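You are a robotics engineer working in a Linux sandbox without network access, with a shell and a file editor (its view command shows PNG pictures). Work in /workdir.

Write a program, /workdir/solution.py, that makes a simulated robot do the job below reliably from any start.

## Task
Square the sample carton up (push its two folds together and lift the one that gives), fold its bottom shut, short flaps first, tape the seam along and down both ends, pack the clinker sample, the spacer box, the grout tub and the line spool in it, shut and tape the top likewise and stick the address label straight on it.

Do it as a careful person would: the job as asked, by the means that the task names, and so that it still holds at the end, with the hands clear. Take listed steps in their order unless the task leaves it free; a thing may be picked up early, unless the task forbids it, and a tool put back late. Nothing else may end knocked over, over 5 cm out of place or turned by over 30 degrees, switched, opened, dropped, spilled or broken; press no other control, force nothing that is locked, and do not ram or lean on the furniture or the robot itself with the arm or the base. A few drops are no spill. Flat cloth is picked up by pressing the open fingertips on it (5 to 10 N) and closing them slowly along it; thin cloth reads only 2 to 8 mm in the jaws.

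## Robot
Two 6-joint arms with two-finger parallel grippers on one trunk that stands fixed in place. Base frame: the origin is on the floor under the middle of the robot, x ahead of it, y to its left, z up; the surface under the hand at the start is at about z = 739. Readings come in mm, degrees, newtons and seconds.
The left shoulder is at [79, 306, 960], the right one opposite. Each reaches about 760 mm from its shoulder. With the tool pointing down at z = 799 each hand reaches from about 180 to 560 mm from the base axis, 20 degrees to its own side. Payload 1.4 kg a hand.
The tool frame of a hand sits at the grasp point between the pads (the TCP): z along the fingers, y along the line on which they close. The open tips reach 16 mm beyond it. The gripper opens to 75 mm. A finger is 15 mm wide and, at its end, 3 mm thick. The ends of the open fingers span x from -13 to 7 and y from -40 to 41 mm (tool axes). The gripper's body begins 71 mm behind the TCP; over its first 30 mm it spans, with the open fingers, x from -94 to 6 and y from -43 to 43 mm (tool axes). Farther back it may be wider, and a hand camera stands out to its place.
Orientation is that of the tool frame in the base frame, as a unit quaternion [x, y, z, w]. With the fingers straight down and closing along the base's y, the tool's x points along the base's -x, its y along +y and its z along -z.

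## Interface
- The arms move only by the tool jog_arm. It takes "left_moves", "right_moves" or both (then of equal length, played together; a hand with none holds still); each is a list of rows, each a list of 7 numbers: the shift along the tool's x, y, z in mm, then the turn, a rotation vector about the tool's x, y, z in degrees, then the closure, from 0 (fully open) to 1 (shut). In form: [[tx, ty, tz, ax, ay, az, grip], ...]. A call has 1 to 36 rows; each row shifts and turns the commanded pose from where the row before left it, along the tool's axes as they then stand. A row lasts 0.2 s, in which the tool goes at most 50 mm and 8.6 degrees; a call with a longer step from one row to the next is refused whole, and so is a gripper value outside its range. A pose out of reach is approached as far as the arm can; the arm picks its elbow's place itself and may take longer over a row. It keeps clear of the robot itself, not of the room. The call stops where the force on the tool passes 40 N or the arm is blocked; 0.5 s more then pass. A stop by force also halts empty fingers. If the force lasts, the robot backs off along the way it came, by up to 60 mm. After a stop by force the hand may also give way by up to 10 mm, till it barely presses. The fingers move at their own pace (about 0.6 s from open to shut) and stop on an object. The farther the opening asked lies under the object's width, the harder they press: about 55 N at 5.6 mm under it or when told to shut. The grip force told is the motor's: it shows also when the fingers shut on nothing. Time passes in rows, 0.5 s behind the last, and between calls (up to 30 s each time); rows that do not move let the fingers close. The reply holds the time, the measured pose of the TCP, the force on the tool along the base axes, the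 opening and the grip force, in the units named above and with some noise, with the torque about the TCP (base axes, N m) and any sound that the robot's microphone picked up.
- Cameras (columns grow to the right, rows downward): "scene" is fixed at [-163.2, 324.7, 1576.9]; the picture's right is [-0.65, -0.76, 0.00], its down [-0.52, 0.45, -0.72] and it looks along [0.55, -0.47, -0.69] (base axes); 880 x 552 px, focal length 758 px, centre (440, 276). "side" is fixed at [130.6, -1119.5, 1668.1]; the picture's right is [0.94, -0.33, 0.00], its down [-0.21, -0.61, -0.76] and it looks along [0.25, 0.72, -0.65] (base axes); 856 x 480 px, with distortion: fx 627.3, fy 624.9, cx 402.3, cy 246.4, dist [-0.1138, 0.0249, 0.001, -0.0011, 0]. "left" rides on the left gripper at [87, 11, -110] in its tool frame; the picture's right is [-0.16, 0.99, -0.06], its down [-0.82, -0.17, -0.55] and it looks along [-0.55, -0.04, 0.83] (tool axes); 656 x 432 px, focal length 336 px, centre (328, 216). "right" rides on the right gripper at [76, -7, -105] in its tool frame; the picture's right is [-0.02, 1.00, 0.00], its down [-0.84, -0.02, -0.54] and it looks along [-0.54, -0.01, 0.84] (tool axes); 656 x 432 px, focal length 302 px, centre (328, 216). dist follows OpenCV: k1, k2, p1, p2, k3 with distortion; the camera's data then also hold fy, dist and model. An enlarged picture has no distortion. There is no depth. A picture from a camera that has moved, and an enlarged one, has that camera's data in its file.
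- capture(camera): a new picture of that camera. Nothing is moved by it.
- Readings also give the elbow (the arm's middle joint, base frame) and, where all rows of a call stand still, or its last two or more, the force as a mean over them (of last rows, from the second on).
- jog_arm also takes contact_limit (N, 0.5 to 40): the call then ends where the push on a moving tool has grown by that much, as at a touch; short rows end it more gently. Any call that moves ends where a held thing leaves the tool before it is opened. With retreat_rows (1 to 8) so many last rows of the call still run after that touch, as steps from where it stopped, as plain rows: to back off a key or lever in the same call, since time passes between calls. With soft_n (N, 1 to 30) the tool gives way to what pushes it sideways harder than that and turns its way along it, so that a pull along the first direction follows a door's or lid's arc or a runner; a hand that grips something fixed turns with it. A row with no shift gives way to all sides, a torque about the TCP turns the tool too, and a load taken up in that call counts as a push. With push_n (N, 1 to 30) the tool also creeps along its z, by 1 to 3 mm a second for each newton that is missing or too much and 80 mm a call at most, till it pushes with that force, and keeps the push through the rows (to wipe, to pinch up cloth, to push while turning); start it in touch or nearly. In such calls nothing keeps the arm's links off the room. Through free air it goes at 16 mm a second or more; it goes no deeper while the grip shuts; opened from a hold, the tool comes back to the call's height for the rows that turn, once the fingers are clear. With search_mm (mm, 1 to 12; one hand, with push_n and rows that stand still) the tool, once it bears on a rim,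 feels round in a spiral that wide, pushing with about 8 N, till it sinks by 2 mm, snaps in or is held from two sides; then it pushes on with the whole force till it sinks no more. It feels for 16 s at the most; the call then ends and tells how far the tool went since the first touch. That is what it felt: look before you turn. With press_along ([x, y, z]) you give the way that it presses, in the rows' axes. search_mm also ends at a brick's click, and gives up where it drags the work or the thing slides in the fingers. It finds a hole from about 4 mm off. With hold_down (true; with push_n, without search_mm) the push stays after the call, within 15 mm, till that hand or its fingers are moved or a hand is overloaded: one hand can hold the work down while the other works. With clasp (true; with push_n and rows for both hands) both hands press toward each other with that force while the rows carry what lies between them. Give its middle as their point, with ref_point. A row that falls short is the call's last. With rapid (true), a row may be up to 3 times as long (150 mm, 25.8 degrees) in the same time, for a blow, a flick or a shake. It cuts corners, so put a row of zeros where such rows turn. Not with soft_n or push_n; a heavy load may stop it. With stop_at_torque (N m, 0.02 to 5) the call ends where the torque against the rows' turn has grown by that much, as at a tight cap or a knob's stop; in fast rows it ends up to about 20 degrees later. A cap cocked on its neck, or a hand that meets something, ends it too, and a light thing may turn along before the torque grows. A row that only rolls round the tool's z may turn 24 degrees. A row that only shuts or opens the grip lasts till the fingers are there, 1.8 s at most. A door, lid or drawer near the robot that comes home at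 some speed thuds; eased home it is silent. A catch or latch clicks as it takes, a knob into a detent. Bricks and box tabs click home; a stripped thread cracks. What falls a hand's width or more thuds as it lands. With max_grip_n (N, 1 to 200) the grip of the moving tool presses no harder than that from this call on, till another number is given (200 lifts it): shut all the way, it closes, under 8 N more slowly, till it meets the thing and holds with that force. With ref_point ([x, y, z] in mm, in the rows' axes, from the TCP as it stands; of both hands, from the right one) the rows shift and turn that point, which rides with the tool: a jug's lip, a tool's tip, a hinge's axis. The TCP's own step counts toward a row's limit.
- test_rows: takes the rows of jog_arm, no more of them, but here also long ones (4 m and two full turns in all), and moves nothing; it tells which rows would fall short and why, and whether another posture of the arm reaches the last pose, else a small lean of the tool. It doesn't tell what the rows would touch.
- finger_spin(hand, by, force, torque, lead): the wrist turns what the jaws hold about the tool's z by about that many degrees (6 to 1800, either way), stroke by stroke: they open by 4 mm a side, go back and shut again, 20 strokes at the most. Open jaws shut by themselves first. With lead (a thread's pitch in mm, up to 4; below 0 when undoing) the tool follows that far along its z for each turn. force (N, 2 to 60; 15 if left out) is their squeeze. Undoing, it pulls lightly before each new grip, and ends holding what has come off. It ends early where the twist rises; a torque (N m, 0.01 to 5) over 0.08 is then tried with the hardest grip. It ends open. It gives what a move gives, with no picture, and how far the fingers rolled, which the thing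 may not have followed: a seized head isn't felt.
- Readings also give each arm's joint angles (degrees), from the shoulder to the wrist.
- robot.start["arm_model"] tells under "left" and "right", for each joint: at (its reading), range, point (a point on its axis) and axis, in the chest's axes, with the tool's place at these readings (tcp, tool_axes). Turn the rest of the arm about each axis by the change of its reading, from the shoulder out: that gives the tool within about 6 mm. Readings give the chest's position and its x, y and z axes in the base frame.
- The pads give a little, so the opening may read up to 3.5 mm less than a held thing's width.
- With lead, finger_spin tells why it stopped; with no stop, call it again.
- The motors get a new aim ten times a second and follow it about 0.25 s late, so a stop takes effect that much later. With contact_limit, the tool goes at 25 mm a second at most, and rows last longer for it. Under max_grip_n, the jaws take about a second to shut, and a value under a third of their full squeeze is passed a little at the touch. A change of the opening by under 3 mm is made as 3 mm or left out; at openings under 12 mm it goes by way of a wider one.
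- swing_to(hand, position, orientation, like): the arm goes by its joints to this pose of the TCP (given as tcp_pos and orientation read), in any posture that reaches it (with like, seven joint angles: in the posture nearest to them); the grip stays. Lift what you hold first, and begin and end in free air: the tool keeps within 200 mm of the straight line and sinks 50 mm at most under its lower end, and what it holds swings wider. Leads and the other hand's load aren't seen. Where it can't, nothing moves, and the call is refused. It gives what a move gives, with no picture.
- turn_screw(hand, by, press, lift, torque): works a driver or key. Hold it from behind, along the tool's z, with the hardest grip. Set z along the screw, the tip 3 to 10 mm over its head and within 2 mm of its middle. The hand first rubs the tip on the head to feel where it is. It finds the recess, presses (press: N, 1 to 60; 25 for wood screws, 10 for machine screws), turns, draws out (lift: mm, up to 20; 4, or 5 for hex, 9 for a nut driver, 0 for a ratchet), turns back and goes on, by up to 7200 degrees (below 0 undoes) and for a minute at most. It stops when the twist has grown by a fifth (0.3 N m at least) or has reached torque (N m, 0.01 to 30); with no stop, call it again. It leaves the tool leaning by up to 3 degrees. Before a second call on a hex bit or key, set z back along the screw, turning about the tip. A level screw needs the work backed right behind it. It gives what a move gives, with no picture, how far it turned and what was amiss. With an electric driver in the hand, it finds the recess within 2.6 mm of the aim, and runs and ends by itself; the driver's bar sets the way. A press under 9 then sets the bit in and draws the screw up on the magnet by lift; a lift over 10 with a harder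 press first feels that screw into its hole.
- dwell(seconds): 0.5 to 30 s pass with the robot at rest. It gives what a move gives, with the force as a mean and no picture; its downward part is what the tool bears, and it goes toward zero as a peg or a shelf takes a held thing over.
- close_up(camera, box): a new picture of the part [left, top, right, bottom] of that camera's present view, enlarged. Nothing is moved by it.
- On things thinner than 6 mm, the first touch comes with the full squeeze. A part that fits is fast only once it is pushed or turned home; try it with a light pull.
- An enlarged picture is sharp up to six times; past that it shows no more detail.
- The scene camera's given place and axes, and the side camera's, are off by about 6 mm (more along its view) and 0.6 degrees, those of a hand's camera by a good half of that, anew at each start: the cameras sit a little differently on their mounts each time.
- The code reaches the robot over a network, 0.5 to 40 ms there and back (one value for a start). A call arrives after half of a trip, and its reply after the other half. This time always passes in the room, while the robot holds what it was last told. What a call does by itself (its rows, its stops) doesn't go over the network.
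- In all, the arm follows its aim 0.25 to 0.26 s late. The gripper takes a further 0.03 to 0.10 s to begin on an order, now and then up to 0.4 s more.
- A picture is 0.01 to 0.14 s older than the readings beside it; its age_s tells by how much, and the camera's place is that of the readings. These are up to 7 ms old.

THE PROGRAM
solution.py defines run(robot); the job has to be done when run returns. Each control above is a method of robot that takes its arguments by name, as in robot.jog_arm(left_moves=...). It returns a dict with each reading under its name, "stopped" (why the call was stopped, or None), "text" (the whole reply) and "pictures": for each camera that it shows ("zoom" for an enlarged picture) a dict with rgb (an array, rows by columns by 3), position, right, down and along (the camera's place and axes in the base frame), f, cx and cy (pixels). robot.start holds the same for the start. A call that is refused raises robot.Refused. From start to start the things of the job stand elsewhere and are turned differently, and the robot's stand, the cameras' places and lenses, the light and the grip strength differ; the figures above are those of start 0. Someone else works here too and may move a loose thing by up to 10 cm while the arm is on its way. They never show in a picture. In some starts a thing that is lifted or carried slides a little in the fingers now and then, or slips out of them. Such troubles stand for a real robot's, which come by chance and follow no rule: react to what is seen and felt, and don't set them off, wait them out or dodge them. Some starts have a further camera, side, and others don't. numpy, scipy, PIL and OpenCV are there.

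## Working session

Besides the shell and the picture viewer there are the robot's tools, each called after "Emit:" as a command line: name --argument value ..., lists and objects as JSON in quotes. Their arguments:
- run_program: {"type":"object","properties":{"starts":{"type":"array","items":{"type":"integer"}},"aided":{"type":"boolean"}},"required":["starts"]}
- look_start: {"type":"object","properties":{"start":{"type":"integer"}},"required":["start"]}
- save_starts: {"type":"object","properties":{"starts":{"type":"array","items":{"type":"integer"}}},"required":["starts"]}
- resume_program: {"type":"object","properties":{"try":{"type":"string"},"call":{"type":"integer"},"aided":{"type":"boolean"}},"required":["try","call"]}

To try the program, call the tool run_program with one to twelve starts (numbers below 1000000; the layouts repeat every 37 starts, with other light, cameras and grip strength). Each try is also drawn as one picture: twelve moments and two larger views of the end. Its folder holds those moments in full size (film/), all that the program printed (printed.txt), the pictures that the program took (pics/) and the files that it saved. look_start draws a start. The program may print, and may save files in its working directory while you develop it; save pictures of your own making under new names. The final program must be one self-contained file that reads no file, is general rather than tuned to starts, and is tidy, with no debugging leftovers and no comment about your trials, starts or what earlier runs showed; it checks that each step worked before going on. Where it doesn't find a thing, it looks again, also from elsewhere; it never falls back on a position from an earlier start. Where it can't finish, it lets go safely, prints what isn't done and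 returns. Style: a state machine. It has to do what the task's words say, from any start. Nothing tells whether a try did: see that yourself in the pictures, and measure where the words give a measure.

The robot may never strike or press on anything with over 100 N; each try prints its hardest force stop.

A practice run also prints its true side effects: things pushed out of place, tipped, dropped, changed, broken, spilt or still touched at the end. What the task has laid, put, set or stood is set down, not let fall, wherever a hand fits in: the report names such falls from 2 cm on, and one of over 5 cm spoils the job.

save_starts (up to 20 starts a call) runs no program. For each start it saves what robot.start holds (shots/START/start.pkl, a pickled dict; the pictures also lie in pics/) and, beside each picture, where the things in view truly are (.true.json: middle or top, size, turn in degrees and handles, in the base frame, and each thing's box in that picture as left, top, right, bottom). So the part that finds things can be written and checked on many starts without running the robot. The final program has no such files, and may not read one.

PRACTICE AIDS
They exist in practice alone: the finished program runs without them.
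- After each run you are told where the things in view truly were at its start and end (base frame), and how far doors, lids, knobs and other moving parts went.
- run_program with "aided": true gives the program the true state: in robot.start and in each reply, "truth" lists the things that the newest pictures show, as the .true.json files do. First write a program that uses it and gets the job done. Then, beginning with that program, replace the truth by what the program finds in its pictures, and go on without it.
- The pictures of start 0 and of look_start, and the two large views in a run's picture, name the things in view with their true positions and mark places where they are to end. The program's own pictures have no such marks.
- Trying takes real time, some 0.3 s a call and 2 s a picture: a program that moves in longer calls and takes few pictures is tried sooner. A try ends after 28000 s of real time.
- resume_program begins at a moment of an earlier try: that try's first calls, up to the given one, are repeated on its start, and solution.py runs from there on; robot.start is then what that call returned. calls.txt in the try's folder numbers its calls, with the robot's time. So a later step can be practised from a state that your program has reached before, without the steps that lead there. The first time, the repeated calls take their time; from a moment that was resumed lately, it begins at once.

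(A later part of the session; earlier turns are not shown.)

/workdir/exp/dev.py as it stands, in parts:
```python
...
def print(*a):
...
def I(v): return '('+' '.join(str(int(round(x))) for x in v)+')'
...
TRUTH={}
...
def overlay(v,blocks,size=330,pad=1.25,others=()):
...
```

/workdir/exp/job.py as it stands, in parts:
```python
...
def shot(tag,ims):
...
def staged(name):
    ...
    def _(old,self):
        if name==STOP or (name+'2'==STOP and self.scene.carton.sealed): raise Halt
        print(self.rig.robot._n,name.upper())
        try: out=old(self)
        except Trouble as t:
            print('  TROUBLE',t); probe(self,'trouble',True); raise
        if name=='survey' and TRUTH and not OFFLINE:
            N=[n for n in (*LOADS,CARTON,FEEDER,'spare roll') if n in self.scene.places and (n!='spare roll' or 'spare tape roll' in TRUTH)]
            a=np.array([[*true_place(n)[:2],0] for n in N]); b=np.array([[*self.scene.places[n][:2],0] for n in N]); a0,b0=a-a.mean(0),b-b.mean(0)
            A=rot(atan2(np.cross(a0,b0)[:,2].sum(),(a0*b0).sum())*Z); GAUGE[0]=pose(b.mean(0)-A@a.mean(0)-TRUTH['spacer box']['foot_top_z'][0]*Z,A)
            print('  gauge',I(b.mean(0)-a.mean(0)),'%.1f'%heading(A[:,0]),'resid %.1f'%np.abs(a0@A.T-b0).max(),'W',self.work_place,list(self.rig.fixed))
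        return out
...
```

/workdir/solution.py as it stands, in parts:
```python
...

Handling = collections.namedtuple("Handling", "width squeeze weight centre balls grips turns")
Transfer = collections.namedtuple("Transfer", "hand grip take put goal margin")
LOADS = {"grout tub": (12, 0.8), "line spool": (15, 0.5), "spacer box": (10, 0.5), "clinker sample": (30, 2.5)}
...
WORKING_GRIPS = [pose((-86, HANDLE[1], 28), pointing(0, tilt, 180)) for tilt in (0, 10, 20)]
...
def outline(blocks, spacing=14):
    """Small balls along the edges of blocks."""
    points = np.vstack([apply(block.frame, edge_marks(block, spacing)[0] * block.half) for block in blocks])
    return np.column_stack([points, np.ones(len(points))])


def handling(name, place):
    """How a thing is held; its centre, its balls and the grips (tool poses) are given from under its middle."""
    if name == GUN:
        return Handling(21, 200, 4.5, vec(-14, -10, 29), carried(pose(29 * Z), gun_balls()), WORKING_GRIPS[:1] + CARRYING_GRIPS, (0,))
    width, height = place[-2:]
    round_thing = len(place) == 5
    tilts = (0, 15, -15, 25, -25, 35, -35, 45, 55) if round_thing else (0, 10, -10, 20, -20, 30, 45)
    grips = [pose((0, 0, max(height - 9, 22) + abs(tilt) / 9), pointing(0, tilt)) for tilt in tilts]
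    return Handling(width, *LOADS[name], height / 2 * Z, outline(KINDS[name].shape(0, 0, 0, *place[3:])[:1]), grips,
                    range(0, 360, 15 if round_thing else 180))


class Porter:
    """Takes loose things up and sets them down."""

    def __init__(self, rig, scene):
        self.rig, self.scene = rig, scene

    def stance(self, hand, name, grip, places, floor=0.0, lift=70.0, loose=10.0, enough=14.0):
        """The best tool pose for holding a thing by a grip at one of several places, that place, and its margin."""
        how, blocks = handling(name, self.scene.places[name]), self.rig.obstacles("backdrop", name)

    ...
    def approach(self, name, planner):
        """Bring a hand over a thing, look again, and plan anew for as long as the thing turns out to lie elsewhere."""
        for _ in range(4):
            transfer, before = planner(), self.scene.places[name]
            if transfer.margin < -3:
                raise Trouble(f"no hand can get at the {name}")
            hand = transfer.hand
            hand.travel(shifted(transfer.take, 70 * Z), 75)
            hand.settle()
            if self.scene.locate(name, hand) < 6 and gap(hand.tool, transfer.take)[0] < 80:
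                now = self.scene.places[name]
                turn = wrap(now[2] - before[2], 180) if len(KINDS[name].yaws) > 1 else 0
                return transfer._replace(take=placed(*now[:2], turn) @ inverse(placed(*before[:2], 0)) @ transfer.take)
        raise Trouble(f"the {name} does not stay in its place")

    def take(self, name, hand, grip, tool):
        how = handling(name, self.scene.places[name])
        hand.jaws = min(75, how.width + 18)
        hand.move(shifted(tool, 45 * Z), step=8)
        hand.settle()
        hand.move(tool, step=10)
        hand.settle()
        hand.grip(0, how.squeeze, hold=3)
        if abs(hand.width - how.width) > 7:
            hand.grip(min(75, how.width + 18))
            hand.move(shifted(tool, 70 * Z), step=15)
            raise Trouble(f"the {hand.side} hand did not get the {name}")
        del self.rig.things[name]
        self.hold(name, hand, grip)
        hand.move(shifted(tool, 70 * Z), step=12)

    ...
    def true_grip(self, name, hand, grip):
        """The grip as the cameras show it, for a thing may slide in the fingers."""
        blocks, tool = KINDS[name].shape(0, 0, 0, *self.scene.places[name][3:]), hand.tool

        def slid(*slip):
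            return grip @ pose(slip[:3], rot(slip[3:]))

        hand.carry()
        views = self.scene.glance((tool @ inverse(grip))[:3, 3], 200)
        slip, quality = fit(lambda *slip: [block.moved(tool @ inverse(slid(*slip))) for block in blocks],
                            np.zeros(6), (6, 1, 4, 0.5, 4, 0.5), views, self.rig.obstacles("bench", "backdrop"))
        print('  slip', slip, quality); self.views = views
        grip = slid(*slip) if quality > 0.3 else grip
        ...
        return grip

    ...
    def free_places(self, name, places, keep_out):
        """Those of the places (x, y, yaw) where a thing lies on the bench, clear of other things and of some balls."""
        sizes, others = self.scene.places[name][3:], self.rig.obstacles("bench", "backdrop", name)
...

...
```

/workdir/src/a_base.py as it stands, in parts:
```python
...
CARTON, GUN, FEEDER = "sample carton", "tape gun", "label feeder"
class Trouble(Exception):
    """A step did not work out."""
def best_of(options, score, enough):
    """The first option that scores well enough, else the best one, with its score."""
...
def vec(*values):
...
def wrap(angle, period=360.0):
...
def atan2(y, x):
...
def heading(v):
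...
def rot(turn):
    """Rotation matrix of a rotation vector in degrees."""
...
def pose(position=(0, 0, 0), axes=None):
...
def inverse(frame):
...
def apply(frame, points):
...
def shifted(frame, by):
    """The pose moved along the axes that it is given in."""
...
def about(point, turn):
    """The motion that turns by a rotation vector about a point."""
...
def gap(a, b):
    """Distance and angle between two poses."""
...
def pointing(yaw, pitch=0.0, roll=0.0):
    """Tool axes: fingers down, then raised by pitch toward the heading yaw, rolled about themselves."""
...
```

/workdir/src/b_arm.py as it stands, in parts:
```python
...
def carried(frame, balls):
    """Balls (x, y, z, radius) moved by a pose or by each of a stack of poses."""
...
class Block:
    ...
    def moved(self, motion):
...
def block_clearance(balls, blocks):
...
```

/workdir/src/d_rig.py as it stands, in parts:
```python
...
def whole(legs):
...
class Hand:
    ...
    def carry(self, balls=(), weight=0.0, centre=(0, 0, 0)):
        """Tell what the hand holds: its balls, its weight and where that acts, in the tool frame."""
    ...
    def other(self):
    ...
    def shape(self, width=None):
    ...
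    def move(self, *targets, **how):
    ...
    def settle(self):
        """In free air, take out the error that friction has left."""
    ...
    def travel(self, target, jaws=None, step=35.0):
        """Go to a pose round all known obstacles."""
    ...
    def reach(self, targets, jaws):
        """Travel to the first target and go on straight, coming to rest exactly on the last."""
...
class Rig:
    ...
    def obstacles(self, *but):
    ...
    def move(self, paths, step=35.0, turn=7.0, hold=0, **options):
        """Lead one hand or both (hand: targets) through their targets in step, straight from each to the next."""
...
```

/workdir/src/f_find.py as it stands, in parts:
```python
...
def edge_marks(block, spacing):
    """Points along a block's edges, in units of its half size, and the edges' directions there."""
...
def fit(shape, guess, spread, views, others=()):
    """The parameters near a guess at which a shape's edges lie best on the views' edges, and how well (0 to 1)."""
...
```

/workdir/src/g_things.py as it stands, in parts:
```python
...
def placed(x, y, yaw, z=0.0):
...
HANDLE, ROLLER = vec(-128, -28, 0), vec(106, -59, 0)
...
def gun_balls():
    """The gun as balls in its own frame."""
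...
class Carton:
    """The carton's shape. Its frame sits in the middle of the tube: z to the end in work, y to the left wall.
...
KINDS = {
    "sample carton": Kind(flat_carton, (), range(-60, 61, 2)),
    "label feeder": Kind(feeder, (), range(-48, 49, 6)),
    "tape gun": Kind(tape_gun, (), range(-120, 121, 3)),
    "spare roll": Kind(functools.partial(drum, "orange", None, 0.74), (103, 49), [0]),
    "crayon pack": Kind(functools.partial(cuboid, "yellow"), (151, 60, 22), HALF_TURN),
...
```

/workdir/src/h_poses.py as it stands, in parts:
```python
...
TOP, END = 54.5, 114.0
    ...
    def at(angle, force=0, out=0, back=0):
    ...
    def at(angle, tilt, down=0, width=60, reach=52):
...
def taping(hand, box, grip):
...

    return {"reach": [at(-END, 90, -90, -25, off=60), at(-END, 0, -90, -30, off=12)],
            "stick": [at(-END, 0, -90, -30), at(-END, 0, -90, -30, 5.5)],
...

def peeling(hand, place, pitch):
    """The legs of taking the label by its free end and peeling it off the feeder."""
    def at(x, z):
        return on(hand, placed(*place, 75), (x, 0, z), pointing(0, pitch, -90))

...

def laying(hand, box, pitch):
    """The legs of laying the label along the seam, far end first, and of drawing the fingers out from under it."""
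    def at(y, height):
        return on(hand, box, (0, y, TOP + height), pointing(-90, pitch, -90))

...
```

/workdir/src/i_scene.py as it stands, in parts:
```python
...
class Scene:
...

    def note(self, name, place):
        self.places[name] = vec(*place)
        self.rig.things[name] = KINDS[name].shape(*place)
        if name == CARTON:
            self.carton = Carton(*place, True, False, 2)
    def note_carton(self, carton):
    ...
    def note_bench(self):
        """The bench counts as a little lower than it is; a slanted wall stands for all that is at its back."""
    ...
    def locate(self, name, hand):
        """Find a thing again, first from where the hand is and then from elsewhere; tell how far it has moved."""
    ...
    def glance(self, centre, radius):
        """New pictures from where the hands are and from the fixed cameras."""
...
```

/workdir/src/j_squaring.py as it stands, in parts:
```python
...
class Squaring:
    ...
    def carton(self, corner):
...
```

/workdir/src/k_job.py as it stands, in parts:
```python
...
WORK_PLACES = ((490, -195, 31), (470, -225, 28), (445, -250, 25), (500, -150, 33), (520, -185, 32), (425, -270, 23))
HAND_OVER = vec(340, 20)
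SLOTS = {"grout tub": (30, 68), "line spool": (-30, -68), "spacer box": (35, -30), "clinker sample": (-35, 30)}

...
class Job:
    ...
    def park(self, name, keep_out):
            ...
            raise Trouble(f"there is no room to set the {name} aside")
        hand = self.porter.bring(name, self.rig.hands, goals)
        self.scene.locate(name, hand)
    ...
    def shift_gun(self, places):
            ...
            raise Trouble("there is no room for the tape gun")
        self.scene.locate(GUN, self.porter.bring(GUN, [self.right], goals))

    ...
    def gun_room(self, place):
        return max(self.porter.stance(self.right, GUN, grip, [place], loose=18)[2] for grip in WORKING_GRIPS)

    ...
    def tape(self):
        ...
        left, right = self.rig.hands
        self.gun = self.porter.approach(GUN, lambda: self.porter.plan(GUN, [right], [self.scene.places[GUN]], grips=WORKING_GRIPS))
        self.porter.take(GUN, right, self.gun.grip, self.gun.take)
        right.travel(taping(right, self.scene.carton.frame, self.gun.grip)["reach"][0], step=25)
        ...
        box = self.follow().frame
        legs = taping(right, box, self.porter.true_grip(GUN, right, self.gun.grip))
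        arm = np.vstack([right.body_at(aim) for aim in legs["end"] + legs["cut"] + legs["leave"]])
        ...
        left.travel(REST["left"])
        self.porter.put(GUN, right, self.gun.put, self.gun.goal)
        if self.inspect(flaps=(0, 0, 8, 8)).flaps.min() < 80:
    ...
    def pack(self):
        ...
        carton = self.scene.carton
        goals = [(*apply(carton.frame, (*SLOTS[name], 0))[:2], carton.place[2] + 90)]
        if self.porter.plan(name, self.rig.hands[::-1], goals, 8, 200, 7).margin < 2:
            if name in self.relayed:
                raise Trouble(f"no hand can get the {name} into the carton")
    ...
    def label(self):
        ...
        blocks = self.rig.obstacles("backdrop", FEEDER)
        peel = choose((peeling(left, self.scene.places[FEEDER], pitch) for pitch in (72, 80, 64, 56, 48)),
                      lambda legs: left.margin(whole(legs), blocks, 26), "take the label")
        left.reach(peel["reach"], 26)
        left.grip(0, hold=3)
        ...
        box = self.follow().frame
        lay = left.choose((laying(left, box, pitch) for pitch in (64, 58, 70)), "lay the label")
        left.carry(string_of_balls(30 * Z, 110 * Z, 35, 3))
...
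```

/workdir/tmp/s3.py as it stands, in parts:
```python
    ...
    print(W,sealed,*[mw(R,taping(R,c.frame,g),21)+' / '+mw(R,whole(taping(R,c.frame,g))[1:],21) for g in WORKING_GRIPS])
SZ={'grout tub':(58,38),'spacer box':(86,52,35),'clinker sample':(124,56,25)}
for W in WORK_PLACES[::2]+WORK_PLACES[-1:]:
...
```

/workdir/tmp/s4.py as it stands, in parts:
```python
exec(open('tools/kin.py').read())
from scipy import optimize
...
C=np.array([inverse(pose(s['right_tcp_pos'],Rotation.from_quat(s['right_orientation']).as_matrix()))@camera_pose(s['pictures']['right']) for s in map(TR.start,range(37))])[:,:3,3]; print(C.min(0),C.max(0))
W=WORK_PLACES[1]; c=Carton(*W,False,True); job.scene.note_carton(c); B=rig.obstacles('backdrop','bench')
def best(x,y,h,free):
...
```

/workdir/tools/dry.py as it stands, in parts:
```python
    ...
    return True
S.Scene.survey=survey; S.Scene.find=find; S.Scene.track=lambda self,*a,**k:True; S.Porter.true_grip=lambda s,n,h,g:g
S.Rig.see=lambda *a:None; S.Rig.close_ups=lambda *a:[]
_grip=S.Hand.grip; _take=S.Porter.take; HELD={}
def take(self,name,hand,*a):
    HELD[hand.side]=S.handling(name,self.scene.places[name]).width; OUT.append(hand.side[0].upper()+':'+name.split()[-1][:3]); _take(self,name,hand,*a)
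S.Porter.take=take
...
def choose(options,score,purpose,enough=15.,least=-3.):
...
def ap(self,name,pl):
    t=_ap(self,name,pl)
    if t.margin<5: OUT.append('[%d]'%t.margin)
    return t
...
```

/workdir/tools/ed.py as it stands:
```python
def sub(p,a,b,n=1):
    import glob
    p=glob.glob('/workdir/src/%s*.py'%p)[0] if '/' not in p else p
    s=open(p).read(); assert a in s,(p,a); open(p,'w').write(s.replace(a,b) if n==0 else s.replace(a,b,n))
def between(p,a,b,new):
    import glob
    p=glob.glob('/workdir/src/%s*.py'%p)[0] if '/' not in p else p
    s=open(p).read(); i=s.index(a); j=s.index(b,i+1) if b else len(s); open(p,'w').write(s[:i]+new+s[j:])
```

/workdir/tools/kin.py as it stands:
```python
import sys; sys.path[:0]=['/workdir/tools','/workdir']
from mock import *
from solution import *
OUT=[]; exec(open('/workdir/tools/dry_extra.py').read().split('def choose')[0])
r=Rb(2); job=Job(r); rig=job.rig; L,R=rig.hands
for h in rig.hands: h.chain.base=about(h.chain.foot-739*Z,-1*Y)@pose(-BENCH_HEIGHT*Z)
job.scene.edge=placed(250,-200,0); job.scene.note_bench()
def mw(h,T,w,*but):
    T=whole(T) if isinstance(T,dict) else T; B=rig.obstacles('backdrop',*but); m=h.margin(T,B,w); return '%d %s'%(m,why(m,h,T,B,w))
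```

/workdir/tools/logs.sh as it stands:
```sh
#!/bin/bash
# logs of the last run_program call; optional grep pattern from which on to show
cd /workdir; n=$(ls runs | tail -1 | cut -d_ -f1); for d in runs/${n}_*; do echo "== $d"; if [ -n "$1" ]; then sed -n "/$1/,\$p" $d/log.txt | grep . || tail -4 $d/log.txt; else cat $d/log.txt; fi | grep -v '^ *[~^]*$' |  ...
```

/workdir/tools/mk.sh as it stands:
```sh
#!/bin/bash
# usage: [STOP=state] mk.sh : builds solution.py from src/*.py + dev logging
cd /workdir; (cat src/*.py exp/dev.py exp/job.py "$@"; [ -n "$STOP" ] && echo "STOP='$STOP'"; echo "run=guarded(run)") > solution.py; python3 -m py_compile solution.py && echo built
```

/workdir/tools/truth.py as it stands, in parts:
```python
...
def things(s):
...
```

```bash
cd /workdir && cat > src/j_porter.py <<'E'


# ---------------------------------------------------------------- carrying things

Handling = collections.namedtuple("Handling", "width squeeze weight centre balls grips turns")
Transfer = collections.namedtuple("Transfer", "name hand grip take put goal site margin")
Site = collections.namedtuple("Site", "places floor descent play enough", defaults=(0.0, (70 * Z, 20 * Z), 10.0, 14.0))
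Site.__doc__ = """Where a thing may be set down: places (x, y, yaw), their height, the way down, the jaws' play, the room asked."""
LOADS = {"clinker sample": (30, 2.5), "grout tub": (12, 0.8), "line spool": (15, 0.5), "spacer box": (10, 0.5)}  # squeeze, weight
REST = {"left": pose((260, 400, 210), pointing(20)), "right": pose((210, -490, 210), pointing(-50))}
WORKING_GRIP = pose((-86, HANDLE[1], 28), pointing(0, 10, 180))


def outline(blocks, spacing=14):
    """Small balls along the edges of blocks."""
    points = np.vstack([apply(block.frame, edge_marks(block, spacing)[0] * block.half) for block in blocks])
    return np.column_stack([points, np.ones(len(points))])


def handling(name, place):
    """How a thing is held; its centre, its balls and the grips (tool poses) are given from under its middle."""
    if name == GUN:
        grips = [WORKING_GRIP, *(pose((x, HANDLE[1], 28), pointing(0, tilt)) for x, tilt in ((-92, 30), (-86, 45), (-106, 15)))]
        return Handling(21, 200, 4.5, vec(-14, -10, 29), carried(pose(29 * Z), gun_balls()), grips, (0,))
    width, height = place[-2:]
    grips = [pose((0, 0, max(height - 7, 22) + abs(tilt) / 9), pointing(0, tilt)) for tilt in (0, 11, -11, 22, -22, 33, -33, 45, 55)]
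    return Handling(width, *LOADS[name], height / 2 * Z, outline(KINDS[name].shape(0, 0, 0, *place[3:])[:1]), grips,
                    range(0, 360, 15 if len(place) == 5 else 180))


class Porter:
    """Takes loose things up and sets them down."""

    def __init__(self, rig, scene):
        self.rig, self.scene = rig, scene

    def stance(self, hand, name, grip, site):
        """The best tool pose for holding a thing by a grip at one of a site's places, that place, and its margin."""
        how, blocks = handling(name, self.scene.places[name]), self.rig.obstacles("backdrop", name)

        def tools():
            for lean, place, turn in itertools.product(sorted(range(-25, 26, 5), key=abs), site.places, how.turns):
                yield placed(*place[:2], place[2] + turn, site.floor) @ about(grip[:3, 3], lean * X) @ grip, place, lean

        def score(option):
            tool, _, lean = option
            margin = hand.margin([tool, *(shifted(tool, up) for up in site.descent)], blocks, how.width + site.play)
            return min(margin, site.enough + 4) - abs(lean) / 5

        (tool, place, _), margin = best_of(tools(), score, site.enough)
        return tool, place, margin

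    def pick_up(self, hand, name, grip, place):
        return self.stance(hand, name, grip, Site([place], play=18.0))

    def plan(self, name, hands, site, grips=None):
        """The best way for one of the hands to bring a thing to a site."""
        place = self.scene.places[name]

        def transfers():
            for hand, grip in itertools.product(hands, grips or handling(name, place).grips):
                take, _, first = self.pick_up(hand, name, grip, place)
                put, goal, second = self.stance(hand, name, grip, site) if first > -3 else (None, None, first)
                yield Transfer(name, hand, grip, take, put, goal, site, min(first, second))

        return best_of(transfers(), lambda transfer: transfer.margin, site.enough)[0]

    def approach(self, name, planner):
        """Bring a hand over a thing, look again, and plan anew for as long as the thing turns out to lie elsewhere."""
        for _ in range(4):
            transfer, before = planner(), self.scene.places[name]
            if transfer.margin < -3:
                raise Trouble(f"no hand can get at the {name}")
            hand = transfer.hand
            hand.travel(shifted(transfer.take, 70 * Z), 75)
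            hand.settle()
            if self.scene.locate(name, hand) < 6 and gap(hand.tool, transfer.take)[0] < 80:
                now = self.scene.places[name]
                turn = wrap(now[2] - before[2], 180) if len(KINDS[name].yaws) > 1 else 0
                return transfer._replace(take=placed(*now[:2], turn) @ inverse(placed(*before[:2], 0)) @ transfer.take)
        raise Trouble(f"the {name} does not stay in its place")

    def take(self, transfer):
        name, hand, grip, tool = transfer[:4]
        how = handling(name, self.scene.places[name])
        hand.jaws = min(75, how.width + 18)
        hand.move(shifted(tool, 45 * Z), step=8)
        hand.settle()
        hand.move(tool, step=10)
        hand.settle()
        hand.grip(0, how.squeeze, hold=3)
        if abs(hand.width - how.width) > 7:
            hand.grip(min(75, how.width + 18))
            hand.move(shifted(tool, 70 * Z), step=15)
            raise Trouble(f"the {hand.side} hand did not get the {name}")
        del self.rig.things[name]
        self.hold(name, hand, grip)
        hand.move(shifted(tool, 70 * Z), step=12)

    def hold(self, name, hand, grip):
        how = handling(name, self.scene.places[name])
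        hand.carry(carried(inverse(grip), how.balls), how.weight, apply(inverse(grip), how.centre))

    def true_grip(self, transfer):
        """The grip as the cameras show it, for a thing may slide in the fingers."""
        name, hand, grip = transfer[:3]
        blocks, tool = KINDS[name].shape(0, 0, 0, *self.scene.places[name][3:]), hand.tool

        def slid(*slip):
            return grip @ pose(slip[:3], rot(slip[3:]))

        hand.carry()
        views = self.scene.glance((tool @ inverse(grip))[:3, 3], 200)
        slip, quality = fit(lambda *slip: [block.moved(tool @ inverse(slid(*slip))) for block in blocks],
                            np.zeros(6), (6, 1, 4, 0.5, 4, 0.5), views, self.rig.obstacles("bench", "backdrop"))
        seen_slip(self, name, slip, quality, views, [block.moved(tool @ inverse(slid(*slip))) for block in blocks], hand, grip)
        grip = slid(*slip) if quality > 0.3 else grip
        self.hold(name, hand, grip)
        return grip

    def put(self, transfer):
        name, hand, site = transfer.name, transfer.hand, transfer.site
        load = carried(transfer.put, hand.load)
        tool = shifted(transfer.put, (site.floor - 1 - (load[:, 2] - load[:, 3]).min()) * Z)
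        way = [shifted(tool, up) for up in site.descent]
        hand.travel(way[0], step=25)
        for stop in way[1:]:
            hand.move(stop, step=15)
            hand.settle()
        hand.move(tool, step=6, hold=1)
        hand.carry()
        hand.move(tool, step=5)
        hand.grip(hand.width + 11, hold=2)
        self.scene.note(name, (*transfer.goal[:3], *self.scene.places[name][3:]), site.floor)
        hand.move(*way[::-1], step=15)

    def bring(self, name, hands, site):
        def planner():
            transfer = self.plan(name, hands, site)
            transfer.hand.other.travel(REST[transfer.hand.other.side])
            return transfer

        transfer = self.approach(name, planner)
        self.take(transfer)
        self.put(transfer)
        return transfer.hand

    def free_places(self, name, places, keep_out):
        """Those of the places (x, y, yaw) where a thing lies on the bench, clear of other things and of some balls."""
        sizes, others = self.scene.places[name][3:], self.rig.obstacles("bench", "backdrop", name)
        balls, on_bench = handling(name, self.scene.places[name]).balls, inverse(self.scene.edge)
        known = carried(on_bench, outline(self.rig.obstacles("bench", "backdrop")))[:, 1]
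        for room, place in itertools.product((20, 9), places):
            there = carried(placed(*place), balls)
            inward, along = carried(on_bench, there).T[:2]
            if 10 < inward.min() and inward.max() < 350 and known.min() < along.min() and along.max() < known.max() + 10:
                if block_clearance(there, others) > room and block_clearance(keep_out, KINDS[name].shape(*place, *sizes)) > 10:
                    yield place
E
python3 - <<'E'
exec(open('tools/ed.py').read())
sub('i_','''    def note(self, name, place):
        self.places[name] = vec(*place)
        self.rig.things[name] = KINDS[name].shape(*place)
''','''    def note(self, name, place, floor=0.0):
        self.places[name] = vec(*place)
        self.rig.things[name] = [block.moved(pose(floor * Z)) for block in KINDS[name].shape(*place)]
''')
sub('h_','at(-END, 90, -90, -25, off=60)','at(-END, 45, -90, -28, off=50)')
sub('k_','self.rig.hands, goals)','self.rig.hands, Site(goals))')
sub('k_','[self.right], goals))','[self.right], Site(goals)))')
between('k_','SLOTS =','\n','SLOTS = {"clinker sample": (-25, 21), "grout tub": (0, -76), "line spool": (37, 75), "spacer box": (39, -2)}')
sub('k_','return max(self.porter.stance(self.right, GUN, grip, [place], loose=18)[2] for grip in WORKING_GRIPS)','return self.porter.pick_up(self.right, GUN, WORKING_GRIP, place)[2]')
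sub('k_','[self.scene.places[GUN]], grips=WORKING_GRIPS))','Site([self.scene.places[GUN]]), [WORKING_GRIP]))')
sub('k_','take(GUN, right, self.gun.grip, self.gun.take)','take(self.gun)')
sub('k_','true_grip(GUN, right, self.gun.grip)','true_grip(self.gun)')
sub('k_','put(GUN, right, self.gun.put, self.gun.goal)','put(self.gun)')
between('k_','        goals = [(*apply(carton.frame','            if name in self.relayed','''        slot = carton.frame[:3, :2] @ SLOTS[name]
        site = Site([carton.place + slot + 90 * Z], 8.0, (200 * Z - slot / 3, 120 * Z, 48 * Z), 2.0, 8.0)
        if self.porter.plan(name, self.rig.hands[::-1], site).margin < 2:
''')
sub('k_','self.rig.hands[::-1], goals, 8, 200, 7)','self.rig.hands[::-1], site)')
sub('tools/dry.py','lambda s,n,h,g:g','lambda s,t:t.grip')
sub('tools/dry.py','''def take(self,name,hand,*a):
''','''def take(self,t):
    name,hand=t[:2]
''')
sub('tools/dry.py','_take(self,name,hand,*a)','_take(self,t)')
sub('tools/dry.py',"if t.margin<5:","if t.margin<8:")
open('exp/job.py','a').write('''def seen_slip(porter,name,slip,q,views,blocks,hand,grip):
    t=TRUTH.get({'tape gun':'red tape gun'}.get(name,name)); s=''
    if t: s=I(apply(grip@inverse(hand.tool)@GAUGE[0],t['centre']))+''.join(I(apply(grip@inverse(hand.tool)@GAUGE[0],h)) for h in t.get('handles',[]))
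    print('  slip',name,I(slip),'q%.2f'%q,'true centre',s); shot('slip',[overlay(v,blocks,260) for v in views])
''')
E
tools/mk.sh && time timeout 400 python3 tools/dry.py 2 13 18 23
```

```text
built
2 n271 28s W1 (-19 7 -16) L:sam L:spo sq 0/35/0 0/16/-36 R:gun [4] R:sam [2] R:tub L:spo FAIL pack: no hand can get the line spool into the carton
13 n264 21s W1 sq 0/35/0 0/16/-36 R:gun R:gun [3] R:sam L:tub [2] R:tub L:spo FAIL pack: no hand can get the line spool into the carton
18 n239 30s W1 (-3 -81 0) R:gun sq 0/35/-48 0/16/0 R:gun R:gun L:sam FAIL pack: no hand can get the clinker sample into the carton
23 n213 12s W0 sq 0/35/0 0/16/0 R:gun R:gun L:sam FAIL pack: no hand can get the clinker sample into the carton
real	0m51.706s
user	1m30.812s
sys	0m0.239s
```

```bash
cd /workdir && cat > tmp/s3.py <<'E'
exec(open('tools/kin.py').read())
SZ={'grout tub':(56,38),'line spool':(54,37),'spacer box':(84,50,35),'clinker sample':(120,54,25)}
SL=eval(sys.argv[1]) if len(sys.argv)>1 else SLOTS
for W,cam in ((WORK_PLACES[0],(90,-8,-106)),(WORK_PLACES[1],(80,-14,-108)),(WORK_PLACES[4],(86,-3,-108)),(WORK_PLACES[5],(90,-14,-108))):
  R.camera[:3,3]=cam; job.scene.note_bench()
  c=Carton(*W,False,True); job.scene.note_carton(c); s=''
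  for n,sl in SL.items():
    job.scene.places[n]=vec(0,0,0,*SZ[n]); slot=c.frame[:3,:2]@sl
    site=Site([c.place+slot+90*Z],8.0,(200*Z-slot/3,120*Z,48*Z),2.0,30)
    res=[(job.porter.stance(R,n,G,site),G) for G in handling(n,job.scene.places[n]).grips[:7]]
    (T,g,m),G=max(res,key=lambda x:x[0][2]); z=c.frame[:3,:3].T@T[:3,:3]
    s+=' | %s t%d l%d h%d'%(mw(R,[T]+[shifted(T,u) for u in site.descent],SZ[n][-2]+2).replace('r#','').replace('carton',''),atan2(z[1,2],-z[2,2]),atan2(z[0,2],-z[2,2]),heading(z[:,0]))
    job.scene.note(n,(*g,*SZ[n]),8)
  print(W,s)
E
python3 tmp/s3.py
```

```text
(490, -195, 31)  | 3 3/4:cam- t-22 l0 h90 | 5 0/4:fing-sample t8 l12 h-103 | 0 0/4:fing-sample t-11 l10 h88 | 0 3/4:cam- t22 l14 h-84
(470, -225, 28)  | 3 0/4:fing- t11 l0 h-90 | 4 0/4:cam- t9 l7 h-104 | 0 0/4:fing-sample t-11 l9 h88 | 2 0/4:fing-sample t0 l14 h-90
(520, -185, 32)  | 1 3/4:cam- t-22 l0 h89 | 4 0/4:cam- t8 l12 h-103 | 0 0/4:fing-sample t-11 l9 h88 | 0 0/4:cam- t0 l14 h-90
(425, -270, 23)  | 3 0/4:fing- t-22 l0 h89 | 4 0/4:cam- t9 l7 h-104 | 0 0/4:fing-sample t-11 l9 h88 | 0 3/4:cam- t22 l14 h-84
```

```bash
cd /workdir && python3 - <<'E'
exec(open('tools/ed.py').read())
sub('j_porter','''    grips = [pose((0, 0, max(height - 7, 22) + abs(tilt) / 9), pointing(0, tilt)) for tilt in (0, 11, -11, 22, -22, 33, -33, 45, 55)]
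''','''    tilts = (*sorted(range(-35, 36, 5), key=abs), 45, 55)
    grips = [pose((0, 0, max(height - 7, 22) + abs(tilt) / 9), pointing(0, tilt)) for tilt in tilts]
''')
sub('j_porter','abs(lean) / 5','abs(lean) * site.enough / 70')
sub('tmp/s3.py','grips[:7]','grips[:15]'); sub('tmp/s3.py','2.0,30)','2.0,12)')
E
tools/mk.sh; (python3 tmp/s3.py "{'grout tub':(28,-75),'line spool':(28,75),'clinker sample':(-31,0),'spacer box':(37,0)}" > tmp/o1 &
python3 tmp/s3.py "{'grout tub':(10,-76),'line spool':(35,72),'clinker sample':(-27,15),'spacer box':(39,-4)}" > tmp/o2; wait); cat tmp/o1 tmp/o2;  (python3 tmp/s3.py "{'grout tub':(-36,-72),'line spool':(30,-72),'clinker sample':(-27,25),'spacer box':(39,8)}" > tmp/o1 &
python3 tmp/s3.py "{'grout tub':(-28,-75),'line spool':(-28,75),'clinker sample':(33,-15),'spacer box':(-33,0)}" > tmp/o2; wait); cat tmp/o1 tmp/o2
```

```text
built
(490, -195, 31)  | 4 0/4:cam- t10 l10 h-88 | 6 0/4:cam- t6 l17 h77 | 0 1/4:j3 t-5 l-4 h-89 | 3 0/4:wrist- t-5 l14 h-91
(470, -225, 28)  | 4 0/4:cam- t10 l9 h-88 | 6 0/4:palm-ut tub t31 l19 h60 | 1 0/4:fing- t0 l-5 h-90 | 6 0/4:fing- spool t0 l14 h-90
(520, -185, 32)  | 5 0/4:cam- t-5 l14 h-91 | 6 0/4:palm-ut tub t31 l19 h60 | -2 0/4:fing- t-4 l0 h-90 | 3 0/4:wrist- t-5 l14 h-91
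(425, -270, 23)  | 5 0/4:cam- t10 l23 h-99 | 6 0/4:cam- t-8 l13 h73 | 1 0/4:fing- spool t-5 l-5 h-89 | 3 0/4:wrist- t-5 l15 h-91
(490, -195, 31)  | 4 0/4:cam- t7 l12 h-103 | 6 0/4:cam- t-10 l15 h87 | 1 0/4:cam- t-30 l-5 h92 | 2 0/4:wrist- t-5 l14 h-91
(470, -225, 28)  | 10 0/4:wrist- t-35 l15 h-100 | 4 0/4:fing-ut tub t28 l12 h57 | 2 3/4:cam- t-30 l-5 h92 | 4 0/4:fing-sample t0 l14 h-90
(520, -185, 32)  | 8 0/4:cam- t-35 l14 h-100 | 4 0/4:fing-ut tub t29 l23 h63 | 1 0/4:fing- t-29 l0 h89 | 2 0/4:wrist- t-5 l14 h-91
(425, -270, 23)  | 5 3/4:fing- t8 l7 h-104 | 5 0/4:cam- t3 l13 h61 | 1 0/4:fing- t5 l0 h-90 | 2 0/4:wrist- t-5 l15 h-91
(490, -195, 31)  | 1 0/4:cam- t-3 l3 h-135 | 0 0/4:fing-ut tub t10 l10 h-88 | 1 0/4:fing- t10 l0 h-90 | 4 0/4:fing-sample t0 l14 h-90
(470, -225, 28)  | 0 0/4:cam- t0 l0 h-135 | 0 0/4:fing-ut tub t10 l9 h-88 | 2 0/4:cam- t-25 l-5 h92 | 4 0/4:fing-sample t0 l14 h-90
(520, -185, 32)  | 2 2/4:fing- t-16 l15 h-161 | 0 0/4:fing-ut tub t-5 l9 h-90 | 1 0/4:fing- t-20 l0 h89 | 4 0/4:fing-sample t0 l14 h-90
(425, -270, 23)  | 1 0/4:fing- t-4 l-2 h-119 | 0 0/4:fing-ut tub t10 l10 h-88 | 4 3/4:cam- t-20 l-5 h91 | 4 0/4:fing-sample t0 l15 h-90
(490, -195, 31)  | 2 0/4:cam- t-2 l4 h-120 | 3 0/4:cam- t2 l4 h120 | 1 0/4:cam- t25 l14 h-83 | 0 0/4:fing- t-10 l-4 h-89
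(470, -225, 28)  | 2 0/4:fing- t-4 l-1 h-105 | 2 0/4:cam- t-10 l-2 h105 | 0 0/4:fing-ut tub t-10 l9 h88 | 1 0/4:fing- t0 l-5 h-90
(520, -185, 32)  | 1 0/4:fing- t-31 l1 h-110 | 0 0/4:fing- t-9 l2 h105 | 0 0/4:fing-ut tub t-10 l9 h88 | -2 0/4:fing- t-4 l0 h-90
(425, -270, 23)  | 2 0/4:fing- t-4 l-1 h-105 | 3 0/4:fing- t4 l-1 h105 | -3 0/4:wrist- t10 l10 h-88 | 1 0/4:fing- t-5 l-5 h-89
```

```bash
cd /workdir && python3 - <<'E'
exec(open('tools/ed.py').read())
between('k_','SLOTS =','\n','SLOTS = {"grout tub": (-8, -75), "line spool": (38, 70), "clinker sample": (-26, 25), "spacer box": (40, -7)}')
sub('k_','site).margin < 2','site).margin < -2'); sub('k_','2.0, 8.0)','2.0, 6.0)')
E
tools/mk.sh && time timeout 500 python3 tools/dry.py 2 13 18 23
```

```text
built
2 n402 41s W1 (-19 7 -16) L:sam L:spo sq 0/35/0 0/16/-36 R:gun [6] R:tub [3] R:spo [3] R:sam [0] R:box R:gun [take the label -7 l#2/8:cam-carton] FAIL label: no room
13 n445 35s W1 sq 0/35/0 0/16/-36 R:gun R:gun R:tub [6] R:spo [2] R:sam L:box [2] R:box R:gun R:gun
18 n463 52s W1 (-3 -81 0) R:gun sq 0/35/-48 0/16/0 R:gun R:gun [6] R:tub [4] R:spo [1] R:sam L:box [1] R:box R:gun R:gun
23 n438 35s W0 sq 0/35/0 0/16/0 R:gun R:gun R:tub [3] R:spo [1] R:sam L:box [1] R:box R:gun R:gun
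real	1m27.828s
user	2m42.493s
sys	0m0.474s
```

```bash
cd /workdir && python3 - <<'E'
exec(open('tools/ed.py').read())
sub('h_','def peeling(hand, place, pitch):','def peeling(hand, place, pitch, roll):'); sub('h_','pointing(0, pitch, -90))','pointing(0, pitch, roll))')
sub('h_','def laying(hand, box, pitch):','def laying(hand, box, pitch, roll):'); sub('h_','pointing(-90, pitch, -90))','pointing(-90, pitch, roll))')
between('k_','        peel = choose(','        left.reach(peel','''        ways = ((peeling(left, self.scene.places[FEEDER], pitch, roll), roll) for pitch in (72, 80, 64, 56, 48) for roll in (-90, 90))
        peel, roll = choose(ways, lambda way: left.margin(whole(way[0]), blocks, 26), "take the label")
''')
sub('k_','laying(left, box, pitch)','laying(left, box, pitch, roll)')
E
tools/mk.sh && timeout 500 python3 tools/dry.py 2
```

```text
built
2 n402 39s W1 (-19 7 -16) L:sam L:spo sq 0/35/0 0/16/-36 R:gun [6] R:tub [3] R:spo [3] R:sam [0] R:box R:gun [take the label -4 l#2/8:palm-carton] FAIL label: no room
```

Emit:
run_program --starts '[13,2]' --aided true

```text
start 13: the program ran to its end; ended at 436 s after 334 calls; force stops 0; side effects: none; picture: runs/068_start13/film.png
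truly, at the start (base frame, mm): sample carton middle [433.0, -211.0, 735.0], turned -91.0 degrees; clinker sample middle [396.0, 40.0, 746.0], turned 93.0 degrees; sample carton inside top [388.0, -210.0, 817.0], turned -91.0 degrees; spacer box middle [555.0, 14.0, 752.0], turned 4.0 degrees; grout tub middle [470.0, 186.0, 751.0], turned -150.0 degrees; line spool middle [346.0, 216.0, 753.0], turned -103.0 degrees; address label middle [588.0, 133.0, 809.0], turned -103.0 degrees; sample carton left bottom flap middle [346.0, -179.0, 742.0], turned to 0.0 degrees (shut 90.0, open 0.0); sample carton front bottom flap middle [341.0, -209.0, 735.0], turned to 0.0 degrees (shut 90.0, open 0.0); sample carton left wall middle [433.0, -181.0, 742.0], turned to 2.0 degrees (shut 90.0, open 0.0); sample carton back bottom flap middle [338.0, -369.0, 745.0], turned to 0.0 degrees (shut 90.0, open 0.0); sample carton back wall middle [429.0, -371.0, 745.0], turned to 178.0 degrees (shut 90.0, open 0.0); sample carton right bottom flap middle [341.0, -399.0, 738.0], turned to -0.0 degrees (shut 90.0, open 0.0); sample carton left top flap middle [521.0, -183.0, 742.0], turned to 0.0 degrees (shut 90.0, open 0.0); sample carton right wall middle [428.0, -402.0, 738.0], turned to 2.0 degrees (shut 90.0, open 0.0); sample carton front top flap middle [524.0, -213.0, 735.0], turned to 0.0 degrees (shut 90.0, open 0.0)
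truly, at the end (base frame, mm): sample carton middle [371.0, -215.0, 865.0], turned -58.0 degrees; clinker sample middle [396.0, 40.0, 746.0], turned 93.0 degrees; sample carton inside top [440.0, -172.0, 910.0], turned -58.0 degrees; spacer box middle [555.0, 14.0, 752.0], turned 4.0 degrees; grout tub middle [470.0, 186.0, 751.0], turned -150.0 degrees; line spool middle [346.0, 216.0, 753.0], turned -103.0 degrees; address label middle [588.0, 133.0, 809.0], turned -103.0 degrees; sample carton left bottom flap middle [385.0, -82.0, 953.0], turned to 0.4 degrees (shut 90.0, open 0.0); sample carton front bottom flap middle [371.0, -215.0, 957.0], turned to 0.1 degrees (shut 90.0, open 0.0); sample carton left wall middle [385.0, -82.0, 865.0], turned to 85.2 degrees (shut 90.0, open 0.0); sample carton back bottom flap middle [517.0, -139.0, 957.0], turned to -1.5 degrees (shut 90.0, open 0.0); sample carton right bottom flap middle [494.0, -256.0, 948.0], turned to 26.5 degrees (shut 90.0, open 0.0); sample carton back wall middle [516.0, -140.0, 865.0], turned to 94.8 degrees (shut 90.0, open 0.0); sample carton left top flap middle [385.0, -82.0, 778.0], turned to -0.0 degrees (shut 90.0, open 0.0); sample carton right wall middle [503.0, -272.0, 865.0], turned to 85.2 degrees (shut 90.0, open 0.0); sample carton front top flap middle [371.0, -215.0, 774.0], turned to -0.5 degrees (shut 90.0, open 0.0)
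truly, parts that move: sample carton left bottom flap turns from 90 (shut) to 0 (open) degrees: 0 at the start, 0 to 0.4 on the way, 0.4 at the end; sample carton front bottom flap turns from 90 (shut) to 0 (open) degrees: 0 at the start, 0 to 0.1 on the way, 0.1 at the end; sample carton left wall turns from 90 (shut) to 0 (open) degrees: 2 at the start, 2 to 135 on the way, 85.2 at the end; sample carton back bottom flap turns from 90 (shut) to 0 (open) degrees: 0 at the start, -3.8 to 7.9 on the way, -1.5 at the end; sample carton back wall turns from 90 (shut) to 0 (open) degrees: 178 at the start, 45 to 178 on the way, 94.8 at the end; sample carton right bottom flap turns from 90 (shut) to 0 (open) degrees: -0 at the start, -0.9 to 54.4 on the way, 26.5 at the end; sample carton left top flap turns from 90 (shut) to 0 (open) degrees: 0 at the start, 0 to 0 on the way, -0 at the end; sample carton right wall turns from 90 (shut) to 0 (open) degrees: 2 at the start, 2 to 135 on the way, 85.2 at the end

start 2: the program ran to its end; ended at 366 s after 290 calls; force stops 0; side effects: none; picture: runs/068_start2/film.png
truly, at the start (base frame, mm): sample carton middle [464.0, -227.0, 736.0], turned -54.0 degrees; clinker sample middle [412.0, -7.0, 747.0], turned -177.0 degrees; sample carton inside top [428.0, -253.0, 818.0], turned -54.0 degrees; spacer box middle [496.0, 95.0, 751.0], turned -67.0 degrees; grout tub middle [356.0, 69.0, 754.0], turned 119.0 degrees; line spool middle [510.0, -17.0, 753.0], turned 60.0 degrees; address label middle [612.0, 21.0, 809.0], turned -78.0 degrees; sample carton left bottom flap middle [375.0, -254.0, 743.0], turned to 0.0 degrees (shut 90.0, open 0.0); sample carton front bottom flap middle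 [390.0, -281.0, 736.0], turned to 0.0 degrees (shut 90.0, open 0.0); sample carton left wall middle [446.0, -203.0, 743.0], turned to 2.0 degrees (shut 90.0, open 0.0); sample carton left top flap middle [517.0, -151.0, 743.0], turned to 0.0 degrees (shut 90.0, open 0.0); sample carton back bottom flap middle [484.0, -410.0, 746.0], turned to 0.0 degrees (shut 90.0, open 0.0); sample carton front top flap middle [538.0, -173.0, 736.0], turned to 0.0 degrees (shut 90.0, open 0.0); sample carton back wall middle [558.0, -356.0, 746.0], turned to 178.0 degrees (shut 90.0, open 0.0); sample carton right bottom flap middle [505.0, -432.0, 739.0], turned to -0.0 degrees (shut 90.0, open 0.0); sample carton back top flap middle [632.0, -303.0, 746.0], turned to 0.0 degrees (shut 90.0, open 0.0)
truly, at the end (base frame, mm): sample carton middle [450.0, -85.0, 782.0], turned -79.0 degrees; clinker sample middle [386.0, 156.0, 747.0], turned 150.0 degrees; sample carton inside top [394.0, -105.0, 854.0], turned -79.0 degrees; spacer box middle [496.0, 95.0, 751.0], turned -67.0 degrees; grout tub middle [356.0, 69.0, 754.0], turned 119.0 degrees; line spool middle [352.0, 4.0, 753.0], turned 57.0 degrees; address label middle [612.0, 21.0, 809.0], turned -78.0 degrees; sample carton left bottom flap middle [358.0, -72.0, 776.0], turned to 0.1 degrees (shut 90.0, open 0.0); sample carton left wall middle [443.0, -57.0, 792.0], turned to 2.0 degrees (shut 90.0, open 0.0); sample carton front bottom flap middle [361.0, -101.0, 766.0], turned to 0.3 degrees (shut 90.0, open 0.0); sample carton left top flap middle [527.0, -42.0, 808.0], turned to -1.7 degrees (shut 90.0, open 0.0); sample carton back bottom flap middle [390.0, -258.0, 757.0], turned to -1.7 degrees (shut 90.0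, open 0.0); sample carton front top flap middle [538.0, -69.0, 799.0], turned to 2.2 degrees (shut 90.0, open 0.0); sample carton right bottom flap middle [401.0, -286.0, 748.0], turned to 2.0 degrees (shut 90.0, open 0.0); sample carton back wall middle [479.0, -242.0, 772.0], turned to 178.0 degrees (shut 90.0, open 0.0); sample carton right wall middle [486.0, -271.0, 762.0], turned to 2.0 degrees (shut 90.0, open 0.0)
truly, parts that move: sample carton left bottom flap turns from 90 (shut) to 0 (open) degrees: 0 at the start, 0 to 0.1 on the way, 0.1 at the end; sample carton front bottom flap turns from 90 (shut) to 0 (open) degrees: 0 at the start, 0 to 0.3 on the way, 0.3 at the end; sample carton left wall turns from 90 (shut) to 0 (open) degrees: 2 at the start, 2 to 2 on the way, 2 at the end; sample carton left top flap turns from 90 (shut) to 0 (open) degrees: 0 at the start, -1.7 to 0 on the way, -1.7 at the end; sample carton back bottom flap turns from 90 (shut) to 0 (open) degrees: 0 at the start, -1.7 to 0 on the way, -1.7 at the end; sample carton front top flap turns from 90 (shut) to 0 (open) degrees: 0 at the start, 0 to 2.2 on the way, 2.2 at the end; sample carton back wall turns from 90 (shut) to 0 (open) degrees: 178 at the start, 178 to 178 on the way, 178 at the end; sample carton right bottom flap turns from 90 (shut) to 0 (open) degrees: -0 at the start, -0 to 2 on the way, 2 at the end
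```

```bash
cd /workdir && tools/logs.sh SQUARE
```

```text
== runs/068_start13
139 SQUARE
  182 span -2.9 d(50 23 4)(0 0 0) W41 L(-53 169 -3)f(4 4 -2) R(56 -169 -8)f(3 -9 1) 
  195 over d(-24 62 3)(0 0 0) W135 R(61 -56 -7)f(10 -2 2) 
  207 track (427 -199 -10) W89 (0 0 0 0) q0.51 | true d(-1 0 -1)(0 0 0) W89 F 0 0 ? 0
207 STAND
  220 light d(-1 -1 -1)(0 0 0) W88 F 0 0 0 -4 R(81 41 95)f(0 0 0)w11.2 
  242 track (477 -214 30) W82 (1 -1 -1 1) q0.51 | true d(0 0 1)(0 0 0) W82 F 0 0 0 1
242 READY_GUN
  253 find tape gun (489 -549 -19) q0.58 err (3 1 -1)
  286 find tape gun (429 -549 21) q0.23 err (0 0 0)
  291 find tape gun (430 -550 20) q0.61 err (2 3 0)
291 READY_GUN
291 FOLD_SHORT
  301 track (477 -214 30) W82 (1 -1 1 2) q0.51 | true d(0 0 1)(0 0 0) W82 F 0 0 0 1
  318 pressed d(-9 28 1)(0 0 2) W84 F 0 33 0 -2 L(-24 188 168)f(0 0 0)w75.0 R(1 -81 43)f(0 0 12)w60.0 
320 FOLD_SHORT
  330 track (442 -183 33) W82 (-1 68 -1 -2) q0.41 | true d(0 1 1)(0 0 -2) W85 F 0 26 0 -2
  TROUBLE right hand would fall short: row 4, 5 (row 4: the arm would meet the other arm; short by 9.0 mm and 0.0 degrees; no clear posture reaches the last pose from here; it does with the tool turne
  335 trouble d(0 1 1)(0 0 -2) W85 F 0 26 0 -2 L(-28 163 170)f(0 1 0)w75.0 R(-5 110 154)f(-2 -1 -1)w59.6 
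  File "solution.py", line 2099, in <lambda>
    old=getattr(cls,name); new=functools.wraps(old)(lambda *a,**k:f(old,*a,**k)); setattr(cls,name,new)
  File "solution.py", line 2141, in _
    try: old(self,rows,options)
  File "solution.py", line 615, in jog
    raise Trouble(verdict)
<run_path>.Trouble: right hand would fall short: row 4, 5 (row 4: the arm would meet the other arm; short by 9.0 mm and 0.0 degrees; no clear posture reaches the last pose from here; it does with the 
== runs/068_start2
221 SQUARE
  266 span 15.6 d(47 18 6)(-2 0 15) W2 L(-2 189 -13)f(3 5 -1) R(1 -186 -10)f(-1 -12 -1) 
  277 over d(-41 51 -24)(-15 -11 -6) W2 F ? 2 0 -2 R(66 -35 10)f(0 0 -1) 
  289 track (450 -214 25) W85 (0 0 0 0) q0.16 | true d(-41 51 -24)(-15 -11 -5) W2 F 0 2 0 -2
  TROUBLE the carton is not as expected
  291 trouble d(-41 51 -24)(-15 -11 -5) W2 F 0 2 0 -2 
  File "solution.py", line 1756, in square
    if self.inspect(shift=10, turn=3, corner=8).corner < 70:
  File "solution.py", line 1639, in inspect
    return self.follow(**doubts)
  File "solution.py", line 1643, in follow
    raise Trouble("the carton is not as expected")
<run_path>.Trouble: the carton is not as expected
```

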